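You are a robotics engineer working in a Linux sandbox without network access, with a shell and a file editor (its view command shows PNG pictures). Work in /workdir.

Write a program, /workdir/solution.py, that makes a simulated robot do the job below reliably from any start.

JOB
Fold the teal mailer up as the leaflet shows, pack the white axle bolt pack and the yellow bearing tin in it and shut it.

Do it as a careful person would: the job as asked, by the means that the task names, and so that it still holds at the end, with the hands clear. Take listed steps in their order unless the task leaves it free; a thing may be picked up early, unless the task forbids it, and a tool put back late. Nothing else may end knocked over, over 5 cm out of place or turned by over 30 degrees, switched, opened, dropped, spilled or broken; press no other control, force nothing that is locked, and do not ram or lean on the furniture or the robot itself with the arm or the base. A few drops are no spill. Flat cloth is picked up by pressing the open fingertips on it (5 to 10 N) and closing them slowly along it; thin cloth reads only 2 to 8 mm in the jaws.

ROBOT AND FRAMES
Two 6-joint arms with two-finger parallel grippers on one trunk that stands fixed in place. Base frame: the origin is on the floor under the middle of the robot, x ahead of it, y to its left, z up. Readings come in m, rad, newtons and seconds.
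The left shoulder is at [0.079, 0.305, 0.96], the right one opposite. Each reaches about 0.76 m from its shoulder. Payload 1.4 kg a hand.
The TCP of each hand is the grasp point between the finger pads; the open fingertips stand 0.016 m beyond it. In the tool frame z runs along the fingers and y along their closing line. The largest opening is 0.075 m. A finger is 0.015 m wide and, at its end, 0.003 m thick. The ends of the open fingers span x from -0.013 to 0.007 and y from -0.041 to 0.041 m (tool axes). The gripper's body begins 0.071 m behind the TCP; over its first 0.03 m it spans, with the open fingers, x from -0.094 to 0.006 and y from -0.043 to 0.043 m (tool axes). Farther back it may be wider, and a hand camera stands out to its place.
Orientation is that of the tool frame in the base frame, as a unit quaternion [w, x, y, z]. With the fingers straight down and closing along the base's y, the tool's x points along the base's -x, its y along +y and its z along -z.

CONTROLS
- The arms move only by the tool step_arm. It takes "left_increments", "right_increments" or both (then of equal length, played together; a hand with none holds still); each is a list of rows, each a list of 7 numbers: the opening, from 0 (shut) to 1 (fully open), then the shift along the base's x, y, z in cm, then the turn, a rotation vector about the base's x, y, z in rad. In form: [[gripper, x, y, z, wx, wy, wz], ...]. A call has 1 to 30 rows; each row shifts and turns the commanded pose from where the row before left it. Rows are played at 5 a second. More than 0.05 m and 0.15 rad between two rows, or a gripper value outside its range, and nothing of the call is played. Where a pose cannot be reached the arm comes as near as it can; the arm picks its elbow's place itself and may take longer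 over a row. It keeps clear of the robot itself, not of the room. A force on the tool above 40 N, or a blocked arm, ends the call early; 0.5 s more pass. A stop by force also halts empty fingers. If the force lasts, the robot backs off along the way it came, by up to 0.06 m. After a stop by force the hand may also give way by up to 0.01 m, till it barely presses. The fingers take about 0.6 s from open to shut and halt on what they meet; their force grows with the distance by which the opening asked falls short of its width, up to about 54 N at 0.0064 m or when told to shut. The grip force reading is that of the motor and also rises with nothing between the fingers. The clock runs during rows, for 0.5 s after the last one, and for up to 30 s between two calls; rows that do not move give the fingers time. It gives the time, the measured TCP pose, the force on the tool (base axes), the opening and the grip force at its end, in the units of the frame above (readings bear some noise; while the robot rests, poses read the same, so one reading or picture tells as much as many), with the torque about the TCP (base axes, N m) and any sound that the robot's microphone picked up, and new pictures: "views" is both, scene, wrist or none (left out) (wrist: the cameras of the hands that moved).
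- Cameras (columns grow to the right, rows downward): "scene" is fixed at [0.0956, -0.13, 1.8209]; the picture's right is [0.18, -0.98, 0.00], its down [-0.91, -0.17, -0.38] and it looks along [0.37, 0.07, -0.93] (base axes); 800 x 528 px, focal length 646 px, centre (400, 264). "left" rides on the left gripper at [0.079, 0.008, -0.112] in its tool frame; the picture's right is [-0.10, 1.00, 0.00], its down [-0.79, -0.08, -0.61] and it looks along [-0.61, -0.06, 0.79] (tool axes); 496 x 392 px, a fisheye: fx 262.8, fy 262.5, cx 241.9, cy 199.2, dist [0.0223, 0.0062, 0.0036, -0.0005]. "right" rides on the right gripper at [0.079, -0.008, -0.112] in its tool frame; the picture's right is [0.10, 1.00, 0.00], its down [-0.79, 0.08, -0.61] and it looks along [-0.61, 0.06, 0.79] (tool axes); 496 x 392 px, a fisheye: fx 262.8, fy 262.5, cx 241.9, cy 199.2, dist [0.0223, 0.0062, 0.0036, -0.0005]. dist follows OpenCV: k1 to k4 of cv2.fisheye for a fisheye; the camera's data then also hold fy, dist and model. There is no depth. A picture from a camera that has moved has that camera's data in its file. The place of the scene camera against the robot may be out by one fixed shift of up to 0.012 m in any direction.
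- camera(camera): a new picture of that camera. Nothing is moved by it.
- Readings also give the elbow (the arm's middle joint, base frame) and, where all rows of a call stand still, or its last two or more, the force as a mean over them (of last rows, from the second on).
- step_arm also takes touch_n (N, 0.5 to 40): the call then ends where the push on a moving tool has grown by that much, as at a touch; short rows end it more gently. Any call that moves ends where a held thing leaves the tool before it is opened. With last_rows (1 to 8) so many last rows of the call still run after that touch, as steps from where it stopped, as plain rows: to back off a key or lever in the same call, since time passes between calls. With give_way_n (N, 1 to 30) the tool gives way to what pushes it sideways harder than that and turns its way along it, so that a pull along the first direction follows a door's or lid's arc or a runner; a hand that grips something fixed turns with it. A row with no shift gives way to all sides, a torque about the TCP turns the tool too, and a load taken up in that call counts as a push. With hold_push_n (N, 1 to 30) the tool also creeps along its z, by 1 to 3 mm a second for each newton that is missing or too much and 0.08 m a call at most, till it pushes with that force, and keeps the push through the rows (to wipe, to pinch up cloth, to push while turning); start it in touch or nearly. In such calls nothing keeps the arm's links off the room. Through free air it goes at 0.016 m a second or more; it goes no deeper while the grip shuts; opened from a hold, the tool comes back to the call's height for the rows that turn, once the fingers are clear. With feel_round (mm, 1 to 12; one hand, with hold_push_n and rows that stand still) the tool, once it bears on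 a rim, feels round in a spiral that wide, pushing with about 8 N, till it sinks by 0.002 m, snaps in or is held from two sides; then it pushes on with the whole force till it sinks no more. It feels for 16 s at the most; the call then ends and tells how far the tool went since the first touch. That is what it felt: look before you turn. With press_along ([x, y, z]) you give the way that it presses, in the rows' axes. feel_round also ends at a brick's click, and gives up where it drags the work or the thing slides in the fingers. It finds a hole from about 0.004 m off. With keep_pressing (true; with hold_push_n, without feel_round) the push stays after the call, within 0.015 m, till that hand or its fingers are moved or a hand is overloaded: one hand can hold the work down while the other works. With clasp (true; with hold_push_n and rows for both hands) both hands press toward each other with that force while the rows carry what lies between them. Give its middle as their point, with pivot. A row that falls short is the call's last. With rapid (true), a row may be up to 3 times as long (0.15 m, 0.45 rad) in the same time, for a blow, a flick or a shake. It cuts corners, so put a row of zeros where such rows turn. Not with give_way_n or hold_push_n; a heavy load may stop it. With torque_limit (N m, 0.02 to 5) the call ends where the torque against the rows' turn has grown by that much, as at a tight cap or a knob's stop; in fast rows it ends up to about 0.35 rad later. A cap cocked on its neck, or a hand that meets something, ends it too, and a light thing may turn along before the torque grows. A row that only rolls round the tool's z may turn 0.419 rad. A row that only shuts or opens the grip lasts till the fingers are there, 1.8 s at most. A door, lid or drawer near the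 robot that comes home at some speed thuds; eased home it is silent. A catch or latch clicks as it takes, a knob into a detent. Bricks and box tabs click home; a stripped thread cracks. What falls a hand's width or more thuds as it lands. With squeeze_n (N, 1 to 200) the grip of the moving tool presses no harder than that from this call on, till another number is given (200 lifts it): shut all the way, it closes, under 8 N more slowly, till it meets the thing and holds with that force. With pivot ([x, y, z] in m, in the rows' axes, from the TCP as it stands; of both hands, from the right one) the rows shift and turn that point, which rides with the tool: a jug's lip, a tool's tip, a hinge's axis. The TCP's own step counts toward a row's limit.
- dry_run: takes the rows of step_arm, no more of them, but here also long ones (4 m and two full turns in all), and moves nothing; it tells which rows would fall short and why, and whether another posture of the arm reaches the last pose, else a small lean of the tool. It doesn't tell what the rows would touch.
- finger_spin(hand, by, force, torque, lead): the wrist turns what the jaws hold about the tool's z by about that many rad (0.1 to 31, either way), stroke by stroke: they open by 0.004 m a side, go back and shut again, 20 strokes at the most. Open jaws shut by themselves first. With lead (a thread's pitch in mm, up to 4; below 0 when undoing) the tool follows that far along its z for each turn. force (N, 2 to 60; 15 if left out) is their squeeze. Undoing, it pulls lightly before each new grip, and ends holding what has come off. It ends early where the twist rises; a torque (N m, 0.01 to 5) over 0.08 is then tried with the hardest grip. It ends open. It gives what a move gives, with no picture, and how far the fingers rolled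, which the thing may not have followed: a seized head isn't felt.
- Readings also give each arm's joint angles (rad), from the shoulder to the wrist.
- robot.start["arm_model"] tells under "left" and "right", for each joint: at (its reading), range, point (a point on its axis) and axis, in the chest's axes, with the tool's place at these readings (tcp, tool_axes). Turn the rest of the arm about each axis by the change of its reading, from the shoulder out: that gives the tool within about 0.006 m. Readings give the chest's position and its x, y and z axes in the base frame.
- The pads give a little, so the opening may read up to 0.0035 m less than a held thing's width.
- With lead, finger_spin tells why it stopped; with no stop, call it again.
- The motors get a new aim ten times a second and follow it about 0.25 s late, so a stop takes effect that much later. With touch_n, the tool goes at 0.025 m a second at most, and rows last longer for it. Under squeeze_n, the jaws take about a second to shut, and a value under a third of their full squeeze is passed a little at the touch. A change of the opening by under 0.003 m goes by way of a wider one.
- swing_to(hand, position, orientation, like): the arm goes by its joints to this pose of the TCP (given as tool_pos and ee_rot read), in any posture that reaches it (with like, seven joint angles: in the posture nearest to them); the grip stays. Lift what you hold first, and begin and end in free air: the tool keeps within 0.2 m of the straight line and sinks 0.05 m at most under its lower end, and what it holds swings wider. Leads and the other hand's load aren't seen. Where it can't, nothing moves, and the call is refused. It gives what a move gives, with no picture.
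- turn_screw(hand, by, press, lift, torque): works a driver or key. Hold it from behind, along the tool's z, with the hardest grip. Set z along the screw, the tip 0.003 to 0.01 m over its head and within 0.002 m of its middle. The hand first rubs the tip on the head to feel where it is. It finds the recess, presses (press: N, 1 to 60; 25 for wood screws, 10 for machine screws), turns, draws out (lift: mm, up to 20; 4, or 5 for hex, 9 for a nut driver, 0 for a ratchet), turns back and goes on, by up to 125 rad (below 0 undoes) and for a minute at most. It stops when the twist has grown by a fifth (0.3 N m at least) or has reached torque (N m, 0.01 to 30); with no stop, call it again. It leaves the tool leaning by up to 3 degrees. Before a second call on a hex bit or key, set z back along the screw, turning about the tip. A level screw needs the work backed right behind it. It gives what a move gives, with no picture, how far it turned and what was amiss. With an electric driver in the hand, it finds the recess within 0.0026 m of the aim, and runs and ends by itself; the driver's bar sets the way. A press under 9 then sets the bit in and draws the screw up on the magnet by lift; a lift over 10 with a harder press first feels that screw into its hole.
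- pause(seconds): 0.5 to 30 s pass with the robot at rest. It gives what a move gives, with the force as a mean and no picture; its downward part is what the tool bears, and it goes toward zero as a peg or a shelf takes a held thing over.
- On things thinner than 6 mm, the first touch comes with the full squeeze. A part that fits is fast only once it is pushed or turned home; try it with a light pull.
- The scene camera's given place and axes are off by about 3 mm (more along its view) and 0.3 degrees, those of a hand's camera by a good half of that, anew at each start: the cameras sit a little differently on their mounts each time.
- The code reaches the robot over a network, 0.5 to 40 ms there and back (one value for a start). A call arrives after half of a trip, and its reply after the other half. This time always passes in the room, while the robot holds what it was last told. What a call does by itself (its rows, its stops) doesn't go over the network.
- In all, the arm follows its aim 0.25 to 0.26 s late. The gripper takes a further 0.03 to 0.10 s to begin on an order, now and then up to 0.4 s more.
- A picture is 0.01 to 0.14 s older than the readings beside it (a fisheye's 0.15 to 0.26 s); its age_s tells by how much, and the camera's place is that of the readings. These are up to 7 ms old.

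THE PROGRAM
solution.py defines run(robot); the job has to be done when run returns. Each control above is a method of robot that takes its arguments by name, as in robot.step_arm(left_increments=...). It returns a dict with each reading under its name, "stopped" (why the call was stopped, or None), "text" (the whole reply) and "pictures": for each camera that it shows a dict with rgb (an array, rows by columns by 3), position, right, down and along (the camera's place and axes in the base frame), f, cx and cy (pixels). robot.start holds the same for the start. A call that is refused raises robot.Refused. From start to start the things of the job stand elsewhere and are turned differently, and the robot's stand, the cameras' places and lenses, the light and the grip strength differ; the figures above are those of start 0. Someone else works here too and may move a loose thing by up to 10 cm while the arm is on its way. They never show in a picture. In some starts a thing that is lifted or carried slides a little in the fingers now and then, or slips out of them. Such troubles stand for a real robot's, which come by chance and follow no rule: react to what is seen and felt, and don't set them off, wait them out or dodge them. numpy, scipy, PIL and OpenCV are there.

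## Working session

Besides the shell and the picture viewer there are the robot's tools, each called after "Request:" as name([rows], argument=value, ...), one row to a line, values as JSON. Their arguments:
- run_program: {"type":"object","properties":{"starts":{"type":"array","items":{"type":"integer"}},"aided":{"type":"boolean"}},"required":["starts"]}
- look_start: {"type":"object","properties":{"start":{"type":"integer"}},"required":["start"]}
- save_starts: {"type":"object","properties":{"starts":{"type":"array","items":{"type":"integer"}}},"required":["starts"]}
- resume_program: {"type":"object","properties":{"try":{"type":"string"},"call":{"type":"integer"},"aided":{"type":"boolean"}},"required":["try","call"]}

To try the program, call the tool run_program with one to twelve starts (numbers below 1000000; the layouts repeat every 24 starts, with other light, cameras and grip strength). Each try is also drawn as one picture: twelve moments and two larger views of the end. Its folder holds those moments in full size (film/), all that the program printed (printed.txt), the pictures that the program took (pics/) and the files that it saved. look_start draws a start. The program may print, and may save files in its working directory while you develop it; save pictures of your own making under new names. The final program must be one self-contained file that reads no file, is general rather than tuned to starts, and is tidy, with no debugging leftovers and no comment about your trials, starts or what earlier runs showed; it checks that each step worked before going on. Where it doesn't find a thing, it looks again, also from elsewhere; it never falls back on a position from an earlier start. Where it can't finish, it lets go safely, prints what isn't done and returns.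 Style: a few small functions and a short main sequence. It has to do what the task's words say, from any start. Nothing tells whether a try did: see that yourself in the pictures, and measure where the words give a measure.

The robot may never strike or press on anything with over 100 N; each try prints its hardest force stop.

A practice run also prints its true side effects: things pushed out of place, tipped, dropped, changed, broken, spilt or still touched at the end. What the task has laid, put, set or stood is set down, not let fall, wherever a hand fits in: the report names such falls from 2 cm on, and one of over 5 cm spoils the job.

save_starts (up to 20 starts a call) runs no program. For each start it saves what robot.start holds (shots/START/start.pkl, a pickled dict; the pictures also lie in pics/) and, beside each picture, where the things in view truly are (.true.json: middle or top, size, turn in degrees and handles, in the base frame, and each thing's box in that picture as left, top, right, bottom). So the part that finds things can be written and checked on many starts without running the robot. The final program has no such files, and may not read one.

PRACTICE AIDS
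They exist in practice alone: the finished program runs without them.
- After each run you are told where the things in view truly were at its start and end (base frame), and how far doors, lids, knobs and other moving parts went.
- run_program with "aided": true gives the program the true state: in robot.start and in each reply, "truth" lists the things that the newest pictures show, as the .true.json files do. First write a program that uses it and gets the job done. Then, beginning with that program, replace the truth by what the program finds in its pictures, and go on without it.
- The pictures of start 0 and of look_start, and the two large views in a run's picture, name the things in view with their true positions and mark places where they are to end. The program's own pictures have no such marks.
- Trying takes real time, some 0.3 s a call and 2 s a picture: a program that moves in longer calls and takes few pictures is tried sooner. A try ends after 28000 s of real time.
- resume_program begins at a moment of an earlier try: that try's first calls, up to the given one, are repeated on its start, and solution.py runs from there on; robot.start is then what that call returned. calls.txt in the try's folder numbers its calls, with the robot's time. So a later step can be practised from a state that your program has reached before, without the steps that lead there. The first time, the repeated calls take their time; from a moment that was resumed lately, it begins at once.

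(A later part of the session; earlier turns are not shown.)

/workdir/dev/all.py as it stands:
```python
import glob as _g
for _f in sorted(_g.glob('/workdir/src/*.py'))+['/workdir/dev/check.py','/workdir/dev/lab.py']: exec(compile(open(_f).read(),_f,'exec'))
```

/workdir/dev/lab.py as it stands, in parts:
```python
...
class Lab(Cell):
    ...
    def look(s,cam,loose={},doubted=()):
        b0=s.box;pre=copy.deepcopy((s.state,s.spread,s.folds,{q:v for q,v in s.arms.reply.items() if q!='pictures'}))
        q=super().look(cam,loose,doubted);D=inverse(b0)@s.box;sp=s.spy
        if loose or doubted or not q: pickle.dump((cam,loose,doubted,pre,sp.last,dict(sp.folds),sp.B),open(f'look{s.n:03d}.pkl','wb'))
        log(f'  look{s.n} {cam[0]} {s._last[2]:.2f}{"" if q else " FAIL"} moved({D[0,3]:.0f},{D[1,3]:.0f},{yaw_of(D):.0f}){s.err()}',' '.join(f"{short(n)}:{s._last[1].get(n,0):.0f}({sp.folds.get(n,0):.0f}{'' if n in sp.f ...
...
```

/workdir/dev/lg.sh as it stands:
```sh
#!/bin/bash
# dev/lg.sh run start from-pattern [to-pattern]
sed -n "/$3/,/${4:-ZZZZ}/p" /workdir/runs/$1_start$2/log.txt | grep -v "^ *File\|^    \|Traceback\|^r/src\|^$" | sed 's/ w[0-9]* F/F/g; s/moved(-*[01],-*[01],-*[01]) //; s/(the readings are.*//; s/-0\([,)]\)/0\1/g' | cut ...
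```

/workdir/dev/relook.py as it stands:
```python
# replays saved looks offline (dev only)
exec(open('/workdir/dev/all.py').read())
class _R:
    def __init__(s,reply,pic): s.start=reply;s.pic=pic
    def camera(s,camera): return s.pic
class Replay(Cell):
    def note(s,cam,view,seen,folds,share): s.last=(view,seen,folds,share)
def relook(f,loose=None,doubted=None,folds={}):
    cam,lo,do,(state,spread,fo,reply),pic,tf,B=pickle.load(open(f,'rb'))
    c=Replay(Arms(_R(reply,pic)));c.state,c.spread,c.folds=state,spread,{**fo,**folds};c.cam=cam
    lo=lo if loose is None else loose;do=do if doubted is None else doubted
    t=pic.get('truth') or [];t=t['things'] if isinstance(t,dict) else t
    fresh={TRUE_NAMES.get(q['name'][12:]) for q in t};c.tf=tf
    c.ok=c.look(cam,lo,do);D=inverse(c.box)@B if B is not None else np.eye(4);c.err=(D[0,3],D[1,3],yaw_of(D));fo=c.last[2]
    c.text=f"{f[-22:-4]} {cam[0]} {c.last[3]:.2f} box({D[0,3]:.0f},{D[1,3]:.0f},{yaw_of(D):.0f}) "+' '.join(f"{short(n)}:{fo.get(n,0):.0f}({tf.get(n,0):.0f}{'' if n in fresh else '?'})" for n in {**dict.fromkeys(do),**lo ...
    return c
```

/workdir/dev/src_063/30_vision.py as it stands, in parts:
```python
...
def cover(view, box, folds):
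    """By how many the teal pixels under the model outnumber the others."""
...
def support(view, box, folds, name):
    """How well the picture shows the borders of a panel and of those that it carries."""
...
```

```bash
cd /workdir; for s in 67 68 69 70 71 72 73 74 77 78 80 86; do d=runs/064_start$s; echo -n "$s $(head -1 $d/log.txt | cut -c1-40): "; grep -A3 "tilted" $d/log.txt | grep "tilted\|down\|up\|shows" | sed 's/F\[[^]]*\]//g; s/ w[0-9]* / /g; s/^#[0-9]* t[0-9]* //; s/ [rl]t[=~].*//' | tr '\n' ' ' | sed 's/tilted: l\[[^]]*\] *r\[[^]]*\]/T/g; s/down: l\[[^]]*\] *r\[[^]]*\]/D/g; s/up: [rl]/U/g; s/ box//g; s/  */ /g' | cut -c1-400; grep curled $d/log.txt | grep -o "[lr]w=[0-9]*" | tr '\n' ' '; echo; done
```

```text
67 botch 66 variant 0 []: T (-2,-3,1,t9,z23) ro=0 D (3,1,1) ro=14 U[60,-27,95] (3,1,1) ro=91 shows True T (5,2,0,t10,z17) lo=0 D (5,2,0) lo=14 U[-60,-26,96] (5,2,0) lo=90 shows True 
lw=156 rw=159 
68 botch 56 variant 1 []: T (-4,-2,1,t10,z24) ro=0 D (0,-0,1) ro=13 U[59,-25,92] (0,-0,1) ro=91 shows True T (4,1,1,t8,z14) lo=0 D (5,2,-0) lo=13 U[-60,-24,90] (5,2,-0) lo=90 shows True 
lw=160 rw=158 
69 botch 52 variant 1 ['right']: T (-1,-7,1,t9,z21) ro=0 D (-5,-5,2) ro=10 U[59,-29,82] (-5,-5,2) ro=0 shows False T (-0,-5,1,t10,z25) ro=0 D (3,-1,1) ro=18 U[58,-26,93] (3,-1,1) ro=91 shows True T (5,2,-0,t8,z14) lo=1 D (8,4,-1) lo=13 U[-58,-26,98] (8,4,-1) lo=90 shows True 
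lw=160 rw=163 
70 botch 56 variant 1 ['left']: T (-5,-4,0,t10,z23) ro=0 D (-0,0,0) ro=16 U[59,-29,92] (-0,0,0) ro=91 shows True T (2,2,1,t9,z17) lo=1 D (4,1,-0) lo=14 U[-64,-30,79] (4,1,-0) lo=0 shows False T (3,1,1,t9,z16) lo=0 D (6,1,-0) lo=13 U[-60,-29,90] (5,1,-0) lo=90 shows True 
lw=156 rw=156 
71 botch 60 variant 1 ['right']: T (-4,0,0,t10,z26) ro=0 D (1,4,0) ro=17 U[61,-27,82] (1,5,0) ro=4 shows False T (-2,2,-0,t10,z26) ro=4 D (1,5,-0) ro=18 U[57,-27,94] (1,5,-0) ro=91 shows True T (2,5,0,t9,z15) lo=1 D (4,6,-1) lo=14 U[-57,-24,93] (4,6,-1) lo=90 shows True 
lw=162 rw=160 
72 botch 52 variant 0 []: T (-4,-3,1,t9,z27) ro=0 D (1,3,1) ro=16 U[58,-27,95] (1,3,1) ro=91 shows True T (3,2,0,t8,z15) lo=1 D (4,3,-1) lo=14 U[-60,-23,93] (4,3,-1) lo=90 shows True 
lw=160 rw=158 
73 botch 66 variant 0 ['left']: T (-9,-5,1,t9,z21) ro=0 D (-4,0,1) ro=14 U[57,-26,94] (-4,0,1) ro=91 shows True T (-1,0,-0,t8,z14) lo=1 D (-1,0,-0) lo=14 U[-66,-30,80] (-1,0,-0) lo=1 shows False T (2,-1,-0,t8,z14) lo=1 D (0,-0,-0) lo=14 U[-62,-29,92] (0,-0,-0) lo=90 shows True 
lw=155 rw=161 
74 botch 0 variant 1 []: T (-5,-4,0,t9,z25) ro=0 D (-2,-2,0) ro=14 U[56,-27,94] (-2,-1,0) ro=91 shows True T (1,2,0,t8,z14) lo=1 D (1,3,-1) lo=13 U[-61,-30,92] (1,3,-1) lo=90 shows True 
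lw=155 rw=160 
77 botch 52 variant 1 []: T (-6,-2,1,t9,z24) ro=0 D (-3,1,1) ro=13 U[56,-25,90] (-3,1,1) ro=91 shows True T (3,2,0,t7,z13) lo=0 D (7,5,-2) lo=12 U[-61,-25,95] (6,5,-2) lo=90 shows True 
lw=159 rw=162 
78 botch 73 variant 1 ['right']: T (-7,-3,-0,t9,z23) ro=0 D (-2,-0,-0) ro=15 U[63,-29,82] (-2,-0,-0) ro=2 shows False T (-5,-2,-0,t10,z25) ro=2 D (-2,1,1) ro=16 U[59,-27,92] (-1,1,1) ro=91 shows True T (1,4,0,t7,z13) lo=0 D (2,5,-1) lo=12 U[-60,-27,91] (2,5,-1) lo=90 shows True 
lw=155 rw=164 
80 botch 73 variant 0 ['left']: T (-6,2,0,t8,z21) ro=0 D (1,5,0) ro=15 U[64,-29,96] (2,5,0) ro=90 shows True T (4,1,-0,t9,z16) lo=1 D (4,1,-0) lo=17 U[-62,-26,86] (4,1,-0) lo=4 shows False T (1,1,0,t10,z17) lo=4 D (4,2,-1) lo=18 U[-56,-25,95] (4,3,-1) lo=90 shows True 
lw=161 rw=157 
86 botch 60 variant 0 ['right']: T (-9,-6,0,t8,z20) ro=0 D (-5,-3,0) ro=13 U[63,-27,83] (-4,-3,0) ro=0 shows False T (-7,-4,0,t9,z21) ro=0 D (-3,0,0) ro=14 U[59,-25,93] (-3,0,0) ro=91 shows True T (0,1,1,t8,z15) lo=1 D (0,3,-0) lo=16 U[-57,-24,92] (0,3,-0) lo=90 shows True 
lw=159 rw=160 
```

```bash
cd /workdir && cat > dev/sh.sh <<'E'
#!/bin/bash
# compact view of the shut stage
for s in ${@:2}; do echo "--- $s $(head -1 /workdir/runs/$1_start$s/log.txt)"; W=220 /workdir/dev/lg.sh $1 $s "== shut" | grep -v "held thing\|^==\| home:" | sed -E 's/^#[0-9]+ t[0-9]+ //; s/ (l|r)(i|t|o|be|fe|w)[=~]-?[0-9]+//g; s/ (back|front)[=~][0-9]+//g; s/ front:[0-9]+\([0-9?]+\)//; s/F\[[^]]*\]//'; done
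E
chmod +x dev/sh.sh; dev/sh.sh 064 80 71 67 68 69
```

```text
--- 80 botch 73 variant 0 ['left']
pressed: r[34,5,167] box(1,0,0) tuck=104 lid=10
pinched [0. 0. 0.]: r[33,8,162]
  look431 l 0.85 box(0,-3,-1) tuck:117(119) lid:10(8)
  look434 l 0.91 moved(-1,-3,0) box(1,0,-1) lid:48(45) tuck:119(120)
BOTCHED 73
end: box(8,-13,-6) tuck=69 lid=44
  look441 r 0.88 moved(10,-13,-7) box(-1,0,1) lid:87(44)
--- 71 botch 60 variant 1 ['right']
pressed: r[29,5,167] box(2,2,0) tuck=103 lid=10
pinched [0. 0. 0.]: r[28,8,163]
  look408 l 0.84 moved(3,-2,-1) box(-2,0,-1) tuck:115(117) lid:9(6)
  look411 l 0.90 moved(0,-3,0) box(-1,2,-1) lid:47(44) tuck:114(114)
BOTCHED 60
end: box(9,1,-3) lid=38 tuck=65
  look419 r 0.89 moved(7,0,-3) box(1,1,0) lid:38(38)
  look420 r 0.94 box(1,1,0) lid:39(38) tuck:66(65)
pressed: r[42,-32,107] box(-3,29,10) tuck=83 lid=50
pinched [0. 0. 0.]: r[39,-34,109]
  look426 l 0.72 moved(-1,28,9) box(-2,1,0) tuck:40(72) lid:48(58)
  look427 l 0.84 box(-2,1,0) lid:58(58) tuck:72(72)
end: box(0,-2,-1) lid=38 tuck=65
  look432 r 0.94 moved(-2,-3,-1) box(2,1,0) lid:38(38)
  look433 r 0.94 box(2,1,0) lid:38(38) tuck:66(65)
pressed: r[39,-35,110] box(-2,25,8) tuck=84 lid=49
pinched [0. 0. 0.]: r[37,-34,109]
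  look439 l 0.72 moved(-2,26,9) box(-1,1,0) tuck:40(73) lid:46(58)
  look440 l 0.85 box(-1,0,0) lid:57(58) tuck:74(72)
end: box(0,-2,-1) lid=38 tuck=65
  look445 r 0.94 moved(-1,-2,-1) box(1,1,0) lid:38(38)
  look446 r 0.94 box(1,1,0) lid:38(38) tuck:66(65)
pressed: r[38,-33,111] box(-3,26,9) tuck=83 lid=49
pinched [0. 0. 0.]: r[36,-33,110]
  look452 l 0.73 moved(-3,27,9) box(0,1,0) tuck:43(72) lid:46(57)
  look453 l 0.90 box(0,1,-1) lid:57(57) tuck:73(72)
end: box(1,-1,-2) lid=38 tuck=65
  look458 r 0.94 box(2,0,0) lid:38(38)
  look459 r 0.93 box(2,0,0) lid:38(38) tuck:67(65)
LIMIT right [ 462. -136.  915.] -0.32
  | 460 right hand out of reach, approached as far as the arm can: row 6 (row 6: joint 4 at its end (1 is at the shoulder); short by 0.004
pressed: r[38,-33,112] box(-2,26,10) tuck=83 lid=49
pinched [0. 0. 0.]: r[37,-32,110]
  look466 l 0.81 moved(-2,27,9) box(1,1,0) tuck:31(73) lid:53(57)
  look467 l 0.85 box(1,1,0) lid:55(57) tuck:74(73)
end: box(3,-1,-1) lid=38 tuck=65
  look474 r 0.93 moved(-2,-2,-1) box(4,0,0) lid:38(38)
  look475 r 0.93 box(5,0,0) lid:38(38) tuck:67(65)
<run_path>.Trouble: the lid does not stay shut
--- 67 botch 66 variant 0 []
pressed: r[33,10,168] box(6,-1,-1) tuck=107 lid=10
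pinched [0. 0. 0.]: r[32,9,166]
  look408 l 0.80 moved(4,1,0) box(1,-2,0) tuck:113(113) lid:12(10)
  look411 l 0.90 box(3,-1,-1) lid:48(44) tuck:114(116)
BOTCHED 66
end: box(6,-3,-3) tuck=67 lid=39
  look418 r 0.91 moved(-1,1,-3) box(7,-3,1) lid:40(39)
  look419 r 0.94 box(7,-3,1) lid:40(39) tuck:67(67)
pressed: r[39,-32,109] box(3,27,12) tuck=84 lid=51
pinched [  0. -22.   7.]: r[24,-20,130]
  look427 l 0.52 moved(-8,6,2) box(4,-4,6) tuck:17(111) lid:47(23)
  look428 l 0.78 moved(3,-3,7) box(1,-1,0) lid:27(23) tuck:115(112)
  look431 l 0.80 moved(-5,-2,0) box(2,-1,0) lid:48(21) tuck:115(123)
in: r[25,-37,82] box(-1,-1,-1) tuck=126 lid=51
upright: r[15,27,123] box(-12,-2,-4) tuck=104 lid=23
shut: r[148,-47,200] box(0,-48,-1) lid=24 tuck=69
end: box(0,-48,-1) tuck=69 lid=24
  look444 r 0.61 moved(-5,1,-2) box(6,-48,0) lid:46(24)
  look445 r 0.51 box(7,-48,0) lid:45(24) tuck:65(69)
pressed: r[35,-38,103] box(8,10,7) tuck=59 lid=73
pinched [  0. -23.   1.]: r[36,-42,100]
  look453 l 0.78 moved(6,20,9) box(1,-3,1) tuck:39(82) lid:57(61)
  look454 l 0.83 box(0,-3,0) lid:63(61) tuck:80(82)
end: box(1,-4,-1) tuck=73 lid=41
  look459 r 0.93 moved(-5,0,-1) box(5,-4,0) lid:43(41)
  look460 r 0.94 box(5,-4,0) lid:42(41) tuck:73(73)
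pressed: r[37,-37,106] box(2,17,8) tuck=90 lid=52
pinched [  0. -19.   4.]: r[36,-40,105]
  look468 l 0.74 moved(0,20,8) box(1,-2,0) tuck:88(82) lid:55(59)
  look471 l 0.93 moved(-2,0,0) box(2,-2,0) lid:57(59) tuck:85(82)
in: r[35,-58,57] box(0,9,5) tuck=81 lid=80
upright: r[36,-21,74] box(0,9,5) tuck=63 lid=84
shut: r[148,-48,201] box(0,9,5) lid=54 tuck=58
end: box(0,9,5) tuck=58 lid=54
  look484 r 0.89 moved(-4,14,4) box(3,-5,1) lid:53(54)
  look485 r 0.94 box(4,-5,1) lid:53(54) tuck:60(58)
pressed: r[36,-42,89] box(0,22,9) tuck=82 lid=62
pinched [  0. -22.  -9.]: r[25,-25,111]
  look493 l 0.74 moved(-5,10,8) box(1,-4,1,t1,z2) tuck:-8(111) lid:58(37)
  look494 l 0.90 box(0,-3,0,t1,z2) lid:37(37) tuck:118(112)
  look498 l 0.85 moved(-2,11,-1) box(2,-3,-1) lid:49(65) tuck:118(80)
in: r[34,-60,53] box(-1,9,3) tuck=78 lid=82
upright: r[35,-22,73] box(-1,9,3) tuck=65 lid=85
LIMIT right [430.   3. 953.] -0.0
shut: r[150,-50,197] box(-1,9,2) lid=54 tuck=58
end: box(-1,9,2) tuck=58 lid=54
  look511 r 0.88 moved(-4,13,2) box(2,-5,0) lid:53(54)
  look512 r 0.94 box(3,-5,0) lid:54(54) tuck:59(58)
<run_path>.Trouble: the lid does not stay shut
--- 68 botch 56 variant 1 []
pressed: r[32,8,167] box(4,0,0) tuck=104 lid=9
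pinched [0. 0. 0.]: r[31,15,160]
  look414 l 0.80 moved(4,-6,-1) box(0,-2,0) tuck:116(121) lid:13(6)
  look417 l 0.89 moved(-2,-4,0) box(2,0,0) lid:46(40) tuck:116(122)
BOTCHED 56
end: box(5,-4,-2) lid=28 tuck=71
  look424 r 0.93 moved(0,-2,-3) box(5,-1,1) lid:29(28)
  look425 r 0.92 box(5,-1,1) lid:29(28) tuck:65(71)
pressed: r[37,-23,125] box(3,20,9) tuck=98 lid=38
pinched [0. 0. 0.]: r[33,-21,126]
  look431 l 0.82 moved(1,14,6) box(0,-2,1) tuck:111(111) lid:42(42)
  look434 l 0.91 moved(-2,-2,0) box(1,0,0) lid:49(52) tuck:107(108)
in: r[30,-53,65] box(0,3,-1) tuck=108 lid=73
upright: r[29,-12,77] box(2,0,-1) tuck=95 lid=80
shut: r[146,-46,203] box(5,-2,-2) lid=91 tuck=88
end: box(5,-2,-2) lid=91 tuck=88
  look447 r 0.94 box(4,-1,0) lid:86(91)
--- 69 botch 52 variant 1 ['right']
pressed: r[26,4,167] box(6,-1,0) tuck=106 lid=9
pinched [0. 0. 0.]: r[25,9,161]
  look426 l 0.92 moved(4,-1,0) box(2,-4,0) tuck:119(122) lid:9(6)
  look429 l 0.90 moved(-1,-3,0) box(4,-1,0) lid:45(41) tuck:120(121)
BOTCHED 52
end: box(5,-6,-4) tuck=71 lid=25
  look436 r 0.88 moved(-1,-3,-4) box(6,-2,0) lid:28(25)
  look437 r 0.87 box(6,-2,0) lid:28(25) tuck:65(71)
pressed: r[29,-29,131] box(6,8,4) tuck=104 lid=33
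pinched [0. 0. 0.]: r[29,-23,128]
  look443 l 0.91 moved(2,5,2) box(3,-2,1) tuck:119(123) lid:37(34)
  look446 l 0.89 moved(-1,-2,1) box(4,-1,0) lid:48(46) tuck:119(120)
in: r[29,-52,61] box(4,-1,0) tuck=118 lid=73
upright: r[29,-16,78] box(6,-7,-2) tuck=96 lid=80
shut: r[140,-52,203] box(6,-7,-2) lid=91 tuck=88
end: box(6,-7,-2) tuck=88 lid=91
  look459 r 0.94 moved(-1,-4,-1) box(7,-3,-1) lid:87(91)
```

View /workdir/runs/064_start80/fit441.jpg

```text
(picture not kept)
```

```bash
cd /workdir && dev/sh.sh 064 70 72 73 78 86 | grep -v "^  look.*lid:[0-9]*([0-9]*) tuck:6[0-9]" | cut -c1-110
```

```text
--- 70 botch 56 variant 1 ['left']
pressed: r[31,7,166] box(1,0,0) tuck=107 lid=10
pinched [0. 0. 0.]: r[32,12,158]
  look394 l 0.92 moved(5,-6,-1) box(-2,-2,0) tuck:119(125) lid:10(4)
  look397 l 0.90 moved(-2,-7,-1) box(1,0,0) lid:46(38) tuck:119(127)
BOTCHED 56
end: box(5,-8,-4) lid=28 tuck=74
  look404 r 0.88 moved(3,-6,-5) box(2,-2,1) lid:32(28)
pressed: r[36,-26,119] box(1,12,7) tuck=97 lid=30
pinched [0. 0. 0.]: r[32,-24,123]
  look412 l 0.52 box(1,-42,3,t1,z1) tuck:34(133) lid:38(7)
  look413 l 0.92 moved(2,-33,3) box(-2,-8,0) lid:20(6) tuck:116(131)
  look416 l 0.92 moved(5,-42,1) box(0,1,-1) lid:48(22) tuck:116(132)
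  | 417 right hand out of reach, approached as far as the arm can: row 5 (row 5: the arm would meet the robot'
in: r[31,-37,88] box(0,-21,-3) tuck=131 lid=36
  | 419 right hand out of reach, approached as far as the arm can: row 1 (row 1: the arm would meet the robot'
upright: r[32,3,113] box(0,-22,-3) tuck=101 lid=34
  | 421 stopped in row 2 (right hand): the arm was blocked (hand on something outside); the commanded pose is 
  | 422 right hand out of reach, approached as far as the arm can: row 4 (row 4: the arm would meet the robot'
shut: r[148,-50,199] box(-12,-55,0) lid=13 tuck=79
end: box(-12,-55,0) lid=13 tuck=79
  look432 r 0.36 FAIL box(-12,-55,0) lid:47(13)
  look434 r 0.53 moved(-10,3,-1) box(8,1,1) lid:15(13)
pressed: r[33,-11,144] box(9,2,2) tuck=118 lid=25
pinched [ 0. -9. 17.]: r[34,-8,144]
  look443 l 0.54 moved(9,-3,1) box(-1,1,1) tuck:120(128) lid:28(22)
  look446 l 0.91 moved(1,-3,1) box(-2,3,1) lid:48(44) tuck:121(126)
  | 447 right hand out of reach, approached as far as the arm can: row 1 (row 1: the arm would meet the robot'
in: r[25,-33,110] box(-2,3,1) tuck=126 lid=44
  | 449 right hand out of reach, approached as far as the arm can: row 1 (row 1: the arm would meet the robot'
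upright: r[27,13,122] box(-2,3,1) tuck=118 lid=43
  | 451 right hand out of reach, approached as far as the arm can: row 1 (row 1: the arm would meet the robot'
shut: r[145,-40,209] box(-34,5,-2) lid=1 tuck=79
end: box(-34,5,-2) tuck=79
  look461 r 0.20 FAIL box(-34,5,-2) lid:-1(1)
  look463 r 0.29 FAIL box(-1,3,-1) lid:-5(1)
  look464 s 0.95 box(0,2,0) lid:6(1)
  look467 r 0.49 FAIL box(-1,3,-1) lid:5(1) tuck:74(79)
  | 469 stopped in row 3 (right hand): the arm was blocked (arm near the robot's body); the commanded pose is 
  | 470 right hand out of reach, approached as far as the arm can: row 2 (row 2: the arm would meet the robot'
  | 472 right hand out of reach, approached as far as the arm can: row 1 (row 1: the arm would meet the robot'
  look474 r 0.18 FAIL box(0,2,0)
  look476 r 0.20 FAIL box(-1,3,0)
  look477 s 0.95 box(0,2,0)
  | 478 right hand out of reach, approached as far as the arm can: row 1 (row 1: the arm would meet the robot'
  | 480 right hand out of reach, approached as far as the arm can: row 1 (row 1: the arm would meet the robot'
  | 481 right hand out of reach, approached as far as the arm can: row 1 (row 1: the arm would meet the robot'
  | 483 stopped in row 4 (right hand): the arm was blocked (arm near the robot's body); the commanded pose is 
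  | 484 right hand out of reach, approached as far as the arm can: row 2 (row 2: the arm would meet the robot'
  look486 r 0.22 FAIL box(0,2,0)
  look488 r 0.39 FAIL box(1,4,1)
  look489 s 0.94 moved(1,2,1) box(0,2,0)
  | 490 right hand out of reach, approached as far as the arm can: row 1 (row 1: the arm would meet the robot'
  | 492 right hand out of reach, approached as far as the arm can: row 1 (row 1: the arm would meet the robot'
  | 493 stopped in row 2 (right hand): the arm was blocked (arm near the robot's body); the commanded pose is 
  | 494 right hand out of reach, approached as far as the arm can: row 1 (row 1: the arm would meet the robot'
  | 496 right hand out of reach, approached as far as the arm can: row 1 (row 1: the arm would meet the robot'
  look498 r 0.25 FAIL box(0,2,0)
  look500 r 0.23 FAIL box(-1,3,-1)
  look501 s 0.94 box(0,2,0)
  | 502 right hand out of reach, approached as far as the arm can: row 1 (row 1: the arm would meet the robot'
  | 504 right hand out of reach, approached as far as the arm can: row 1 (row 1: the arm would meet the robot'
',x) for x in a],'from call',c.base+len(c.spy.log),'place',c.place.round());f(c,*a);c.snap();c.save()
<run_path>.Trouble: the front wall could not be gripped
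--- 72 botch 52 variant 0 []
pressed: r[31,8,166] box(1,0,-1) tuck=107 lid=9
pinched [0. 0. 0.]: r[31,12,158]
  look466 l 0.83 moved(3,-3,-1) box(-1,-2,-1) tuck:118(127) lid:10(6)
  look469 l 0.86 moved(-1,-4,0) box(1,-1,-1) lid:47(41) tuck:119(126)
BOTCHED 52
end: box(2,-6,-4) lid=25 tuck=73
  look476 r 0.87 moved(-2,-3,-3) box(4,-2,-1) lid:29(25)
pressed: r[34,-26,127] box(4,8,4) tuck=108 lid=35
pinched [  0. -15.   9.]: r[33,-21,126]
  look487 l 0.54 moved(6,-1,-1) box(3,-38,3) tuck:46(130) lid:34(4)
end: box(3,-38,3) lid=9 tuck=71
  look493 r 0.89 moved(-3,-35,3) box(5,-4,1) lid:16(9)
pressed: r[33,-13,148] box(5,-4,0) tuck=116 lid=22
pinched [ 0. -1.  9.]: r[35,-9,145]
  look501 l 0.89 moved(6,3,3) box(0,-1,1) tuck:118(121) lid:30(24)
  look504 l 0.89 moved(0,-2,1) box(1,1,-1) lid:52(47) tuck:116(118)
in: r[29,-49,66] box(1,-2,-2) tuck=125 lid=70
upright: r[32,-16,77] box(3,-8,-2) tuck=95 lid=81
shut: r[149,-51,201] box(5,-9,-3) lid=91 tuck=89
end: box(5,-9,-3) lid=91 tuck=89
  look517 r 0.94 moved(-1,-6,-2) box(6,-3,0) lid:91(91)
--- 73 botch 66 variant 0 ['left']
pressed: r[31,9,166] box(1,-1,-1) tuck=107 lid=9
pinched [0. 0. 0.]: r[32,12,157]
  look421 l 0.72 moved(6,-8,-1) box(-4,-3,-1) tuck:118(128) lid:11(5)
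  look424 l 0.83 moved(-2,-6,-1) box(-1,-1,0) lid:47(38) tuck:118(124)
BOTCHED 66
end: box(5,-12,-5) lid=37 tuck=72
  look431 r 0.93 moved(2,-8,-6) box(3,-4,1) lid:39(37)
pressed: r[36,-34,107] box(2,18,8) tuck=91 lid=41
pinched [  0. -19.  11.]: r[27,-22,125]
  look440 l 0.68 moved(0,-10,1) box(-4,-5,0) tuck:17(116) lid:45(16)
  look441 l 0.79 moved(0,-2,0) box(-4,-5,0) lid:18(16) tuck:114(116)
  look445 l 0.91 moved(-1,-42,1) box(-1,0,-1) lid:48(16) tuck:113(126)
in: r[27,-39,76] box(-5,-20,-3) tuck=125 lid=45
upright: r[29,18,110] box(-5,-20,-3) tuck=112 lid=22
shut: r[144,-47,204] box(-7,-50,-2) lid=11 tuck=75
end: box(-7,-50,-2) lid=11 tuck=75
  look458 r 0.28 FAIL box(-7,-50,-2) lid:41(11)
  look460 r 0.61 moved(-4,2,-2) box(3,-2,1) lid:12(11)
pressed: r[31,-5,153] box(2,-2,1) tuck=115 lid=20
pinched [ 0. -9. 11.]: r[32,-6,154]
  look469 l 0.81 moved(5,6,3) box(-3,-2,0) tuck:110(110) lid:24(24)
  look472 l 0.92 moved(1,-2,1) box(-4,0,-1) lid:49(51) tuck:107(108)
in: r[23,-51,74] box(-5,6,0) tuck=108 lid=69
upright: r[29,-13,74] box(-3,0,-1) tuck=93 lid=86
shut: r[147,-49,206] box(-3,0,-1) lid=91 tuck=88
end: box(-3,0,-1) lid=91 tuck=88
  look485 r 0.57 moved(-13,4,-1) box(11,-4,0) lid:99(91)
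--- 78 botch 73 variant 1 ['right']
pressed: r[30,9,167] box(1,-1,0) tuck=105 lid=10
pinched [0. 0. 0.]: r[30,16,160]
  look403 l 0.72 moved(4,-9,-1) box(-2,-2,0) tuck:118(122) lid:10(4)
  look406 l 0.90 moved(-1,-2,0) box(-1,-1,0) lid:48(42) tuck:118(120)
BOTCHED 73
end: box(3,-12,-4) lid=44 tuck=68
  look413 r 0.91 moved(1,-9,-5) box(3,-2,1) lid:49(44)
pressed: r[37,-38,91] box(0,24,8) tuck=84 lid=51
pinched [0. 0. 0.]: r[32,-45,95]
  look420 l 0.73 moved(-1,15,4) box(-2,-1,0) tuck:40(89) lid:59(62)
  look421 l 0.83 box(-2,-2,0) lid:63(62) tuck:88(88)
  look424 l 0.94 moved(0,-2,0) box(-2,1,0) lid:62(62) tuck:88(88)
in: r[32,-57,57] box(-2,12,4) tuck=78 lid=79
upright: r[35,-18,74] box(-2,12,4) tuck=59 lid=84
shut: r[146,-51,200] box(-3,11,4) lid=54 tuck=54
end: box(-3,11,4) lid=54 tuck=54
  look437 r 0.85 moved(-4,13,3) box(1,-2,0) lid:54(54)
  look438 r 0.94 box(1,-2,0) lid:54(54) tuck:57(54)
pressed: r[36,-43,82] box(0,23,8) tuck=80 lid=65
pinched [0. 0. 0.]: r[31,-44,85]
  look444 l 0.32 FAIL box(-2,30,9) tuck:103(68) lid:63(68)
end: box(-2,-1,1) lid=54 tuck=68
  look450 r 0.95 moved(-3,0,0) box(1,-2,0) lid:54(54)
pressed: r[34,-44,87] box(-3,22,7) tuck=80 lid=63
pinched [0. 0. 0.]: r[32,-46,86]
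  look457 l 0.80 moved(-2,29,8) box(-1,1,0) tuck:13(68) lid:62(68)
  look458 l 0.77 box(-1,0,0) lid:60(68) tuck:32(68)
end: box(-1,-1,0) lid=54 tuck=68
  look463 r 0.95 moved(-1,2,0) box(0,-3,0) lid:55(54)
pressed: r[33,-42,88] box(-5,24,8) tuck=79 lid=62
pinched [0. 0. 0.]: r[32,-44,85]
  look470 l 0.15 FAIL box(-6,30,9) tuck:109(68) lid:62(68)
  look471 l 0.73 moved(-5,30,9) box(-1,0,0) lid:64(68) tuck:115(68)
  look474 l 0.91 box(0,0,0) lid:66(68) tuck:115(68)
in: r[34,-64,51] box(-2,9,4) tuck=69 lid=83
upright: r[34,-23,73] box(-2,9,4) tuck=60 lid=84
LIMIT right [441. -21. 953.] -0.12
  | 483 right hand out of reach, approached as far as the arm can: row 3 (row 3: joint 4 at its end (1 is at t
shut: r[29,-54,189] box(-2,9,3) lid=54 tuck=53
end: box(-2,9,3) lid=54 tuck=53
  look490 r 0.90 moved(-3,9,3) box(1,-1,0) lid:54(54)
  look491 r 0.95 box(1,-1,0) lid:54(54) tuck:57(53)
<run_path>.Trouble: the lid does not stay shut
--- 86 botch 60 variant 0 ['right']
pressed: r[28,8,166] box(0,-4,0) tuck=108 lid=10
pinched [0. 0. 0.]: r[27,11,162]
  look428 l 0.91 moved(4,1,0) box(-3,-5,-1) tuck:118(120) lid:11(9)
  look431 l 0.89 moved(-2,-2,0) box(-2,-3,-1) lid:46(43) tuck:119(120)
BOTCHED 60
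end: box(2,-8,-3) lid=33 tuck=70
  look438 r 0.90 moved(0,-2,-3) box(1,-6,1) lid:34(33)
pressed: r[35,-30,114] box(1,18,9) tuck=94 lid=42
pinched [  0. -18.  12.]: r[27,-28,125]
  look448 l 0.35 FAIL box(-2,-32,1) tuck:28(129) lid:40(13)
  look449 l 0.91 moved(2,-28,1) box(-4,-4,0) lid:17(13) tuck:118(129)
  look452 l 0.88 moved(7,-28,2) box(-2,-3,-1) lid:47(26) tuck:118(133)
in: r[26,-41,74] box(-2,-19,-2) tuck=131 lid=51
upright: r[24,9,97] box(-6,-28,-3) tuck=131 lid=36
shut: r[149,-56,198] box(-3,-64,-1) lid=15 tuck=88
end: box(-3,-64,-1) lid=15 tuck=88
  look467 r 0.42 FAIL box(-3,-64,-1) lid:47(15)
  look469 r 0.52 moved(-11,-2,0) box(-11,-1,3) lid:16(15)
pressed: r[38,-14,139] box(-7,3,4) tuck=114 lid=27
  | 475 right hand out of reach, approached as far as the arm can: row 7 (row 7: the arm would meet the robot'
end: box(-6,3,5) lid=18 tuck=88
  look480 r 0.18 FAIL box(-6,3,5) lid:23(18)
  look482 r 0.19 FAIL box(-5,-1,2) lid:23(18)
  look483 s 0.88 moved(-3,0,2) box(-2,-1,0) lid:17(18)
pressed: r[36,-10,143] box(-1,0,1) tuck=118 lid=23
pinched [  0. -10.  18.]: r[37,-11,145]
  look495 l 0.53 moved(0,5,1) box(-2,-3,1) tuck:120(120) lid:25(27)
  look498 l 0.92 moved(1,-2,1) box(-3,-1,0) lid:49(52) tuck:119(120)
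  | 499 right hand out of reach, approached as far as the arm can: row 3 (row 3: the arm would meet the robot'
in: r[34,-46,90] box(-3,-1,0) tuck=120 lid=60
  | 501 right hand out of reach, approached as far as the arm can: row 1 (row 1: the arm would meet the robot'
upright: r[35,-3,108] box(-3,-1,0) tuck=114 lid=59
  | 503 stopped in row 3 (right hand): the arm was blocked (arm near the robot's body); the commanded pose is 
  | 504 right hand out of reach, approached as far as the arm can: row 2 (row 2: the arm would meet the robot'
shut: r[148,-50,201] box(-3,-1,0) lid=44 tuck=88
end: box(-3,-1,0) lid=44 tuck=88
  look514 r 0.64 moved(-4,2,0) box(1,-3,0) lid:41(44)
  | 516 left hand out of reach, approached as far as the arm can: row 7 (row 7: the arm would meet the robot's
pressed: r[40,-34,100] box(-1,13,7) tuck=98 lid=45
pinched [  0. -20.  13.]: r[34,-41,105]
  look524 l 0.34 FAIL box(-1,9,5) tuck:31(99) lid:49(57)
  look525 l 0.63 moved(3,9,4) box(-4,0,1) lid:55(57) tuck:109(99)
  look528 l 0.90 box(-4,0,0) lid:54(57) tuck:109(99)
  | 529 right hand out of reach, approached as far as the arm can: row 4 (row 4: the arm would meet the robot'
in: r[31,-55,78] box(-3,1,1) tuck=101 lid=70
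  | 531 right hand out of reach, approached as far as the arm can: row 2 (row 2: the arm would meet the robot'
upright: r[33,-13,99] box(-3,1,1) tuck=101 lid=69
  | 533 stopped in row 4 (right hand): the arm was blocked (hand on something outside); the commanded pose is 
  | 534 right hand out of reach, approached as far as the arm can: row 1 (row 1: the arm would meet the robot'
shut: r[150,-51,200] box(-3,0,1) lid=47 tuck=88
end: box(-3,0,1) lid=47 tuck=88
  look544 r 0.73 moved(-4,4,0) box(1,-4,0) lid:45(47)
<run_path>.Trouble: the lid does not stay shut
```

```bash
cd /workdir && cat > /tmp/q.py <<'E'
exec(open('/workdir/dev/relook.py').read())
_f=fit_mailer;_s=scan_crease
def fit_mailer(*a):
    r=_f(*a);print('  fit',round(r[1]['lid']),round(r[2],2));return r
def scan_crease(view,box,folds,name,e,sharp):
    r=_s(view,box,folds,name,e,sharp);print('scan',sharp,r,[(a,cover(view,box,{**folds,name:a})//30,round(support(view,box,{**folds,name:a},name))) for a in (30,39,45,51,60,75,84,90)]);return r
print(relook('/workdir/runs/064_start80/look441.pkl').text)
E
python3 /tmp/q.py
```

```text
scan False 54 [(30, np.int64(261), -61), (39, np.int64(308), -49), (45, np.int64(342), -27), (51, np.int64(363), -17), (60, np.int64(355), -6), (75, np.int64(341), -33), (84, np.int64(337), -4), (90, np.int64(339), 24)]
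  fit 54 0.49
scan True 87 [(30, np.int64(294), -54), (39, np.int64(346), -37), (45, np.int64(376), -34), (51, np.int64(396), -8), (60, np.int64(377), -11), (75, np.int64(363), -17), (84, np.int64(364), 29), (90, np.int64(366), 35)]
  fit 88 0.42
scan False 54 [(30, np.int64(261), -61), (39, np.int64(308), -49), (45, np.int64(342), -27), (51, np.int64(363), -17), (60, np.int64(355), -6), (75, np.int64(341), -33), (84, np.int64(337), -4), (90, np.int64(339), 24)]
  fit 47 0.89
scan True 87 [(30, np.int64(357), -41), (39, np.int64(417), -30), (45, np.int64(453), 23), (51, np.int64(439), -12), (60, np.int64(422), -28), (75, np.int64(405), 3), (84, np.int64(410), 72), (90, np.int64(413), 53)]
  fit 87 0.88
64_start80/look441 r 0.88 box(-1,0,1) lid:87(44) front:90(85?)
```

```bash
cd /workdir && cat > /tmp/q.py <<'E'
exec(open('/workdir/dev/relook.py').read())
import glob,sys
for f in sorted(glob.glob('/workdir/runs/064_*/look*.pkl'))[int(sys.argv[1])::2]:
    x=pickle.load(open(f,'rb'))
    if x[0]=='right' and list(x[2])==['lid']:
        c=relook(f,{'front':3,'tuck':8},['lid'],{'lid':45,'tuck':68});t=c.text
        if c.ok and c.folds['lid']>CAUGHT:
            c.folds.update(lid=90,tuck=90);q=c.look('right',{'front':3},['lid']);t+=f" -> {c.folds['lid']:.0f} {c.last[3]:.2f}"
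        print(t)
E
(python3 /tmp/q.py 0 > /tmp/a0 & python3 /tmp/q.py 1 > /tmp/a1; wait); cat /tmp/a0 /tmp/a1 | sort | sed 's/front:[0-9]*([0-9?]*) //'
```

```text
64_start67/look418 r 0.94 box(7,-3,1) lid:41(39) tuck:66(67)
64_start67/look444 r 0.92 box(6,-3,1) lid:24(24) tuck:68(69)
64_start67/look459 r 0.94 box(5,-4,0) lid:42(41) tuck:74(73)
64_start67/look484 r 0.94 box(4,-5,1) lid:52(54) tuck:60(58)
64_start67/look511 r 0.94 box(3,-5,-0) lid:54(54) tuck:59(58)
64_start68/look424 r 0.90 box(5,-1,1) lid:31(28) tuck:71(71)
64_start68/look447 r 0.94 box(4,-1,-0) lid:103(91) tuck:74(88) -> 86 0.94
64_start69/look436 r 0.91 box(6,-2,0) lid:27(25) tuck:70(71)
64_start69/look459 r 0.95 box(7,-3,-1) lid:105(91) tuck:72(88) -> 86 0.94
64_start70/look404 r 0.86 box(2,-2,1) lid:32(28) tuck:68(74)
64_start70/look432 r 0.38 box(-12,-55,0) lid:48(13) tuck:71(79)
64_start70/look434 r 0.53 box(8,1,1) lid:15(13) tuck:68(79)
64_start70/look461 r 0.23 box(-34,5,-2) lid:8(1) tuck:72(79)
64_start70/look463 r 0.49 box(-1,3,-1) lid:3(1) tuck:76(79)
64_start71/look419 r 0.95 box(1,1,0) lid:39(38) tuck:66(65)
64_start71/look432 r 0.94 box(2,1,0) lid:38(38) tuck:67(65)
64_start71/look445 r 0.94 box(1,1,-0) lid:38(38) tuck:68(65)
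64_start71/look458 r 0.94 box(2,0,-0) lid:38(38) tuck:68(65)
64_start71/look474 r 0.94 box(4,0,0) lid:38(38) tuck:68(65)
64_start72/look476 r 0.86 box(5,-2,-1) lid:27(25) tuck:68(73)
64_start72/look493 r 0.89 box(4,-3,1) lid:14(9) tuck:69(71)
64_start72/look517 r 0.93 box(6,-3,-0) lid:101(91) tuck:69(89) -> 86 0.93
64_start73/look431 r 0.93 box(3,-4,1) lid:39(37) tuck:71(72)
64_start73/look458 r 0.14 box(-7,-50,-2) lid:43(11) tuck:70(75)
64_start73/look460 r 0.60 box(4,-2,1) lid:12(11) tuck:71(75)
64_start73/look485 r 0.59 box(11,-5,0) lid:111(91) tuck:68(88) -> 102 0.58
64_start74/look417 r 0.94 box(4,0,0) lid:105(91) tuck:71(88) -> 86 0.93
64_start77/look417 r 0.90 box(4,-3,1) lid:29(26) tuck:72(72)
64_start77/look440 r 0.71 box(4,-4,1) lid:98(91) tuck:77(88) -> 86 0.93
64_start78/look413 r 0.94 box(2,-2,0) lid:47(44) tuck:64(68)
64_start78/look437 r 0.94 box(1,-2,0) lid:55(54) tuck:55(54)
64_start78/look450 r 0.95 box(1,-2,0) lid:54(54) tuck:68(68)
64_start78/look463 r 0.95 box(-0,-2,0) lid:54(54) tuck:68(68)
64_start78/look490 r 0.95 box(1,-1,-0) lid:54(54) tuck:55(53)
64_start80/look441 r 0.92 box(2,0,-1) lid:45(44) tuck:67(69)
64_start86/look438 r 0.89 box(2,-6,1) lid:35(33) tuck:70(70)
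64_start86/look467 r 0.31 box(-3,-64,-1) lid:48(15) tuck:68(88)
64_start86/look469 r 0.52 box(-10,-1,3) lid:16(15) tuck:68(88)
64_start86/look480 r 0.30 box(-6,3,5) lid:19(18) tuck:69(88)
64_start86/look482 r 0.35 box(-5,-1,2) lid:19(18) tuck:68(88)
64_start86/look514 r 0.55 box(-3,-1,-1) lid:40(44) tuck:73(88)
64_start86/look544 r 0.63 box(1,-2,-1) lid:44(47) tuck:70(88)
```

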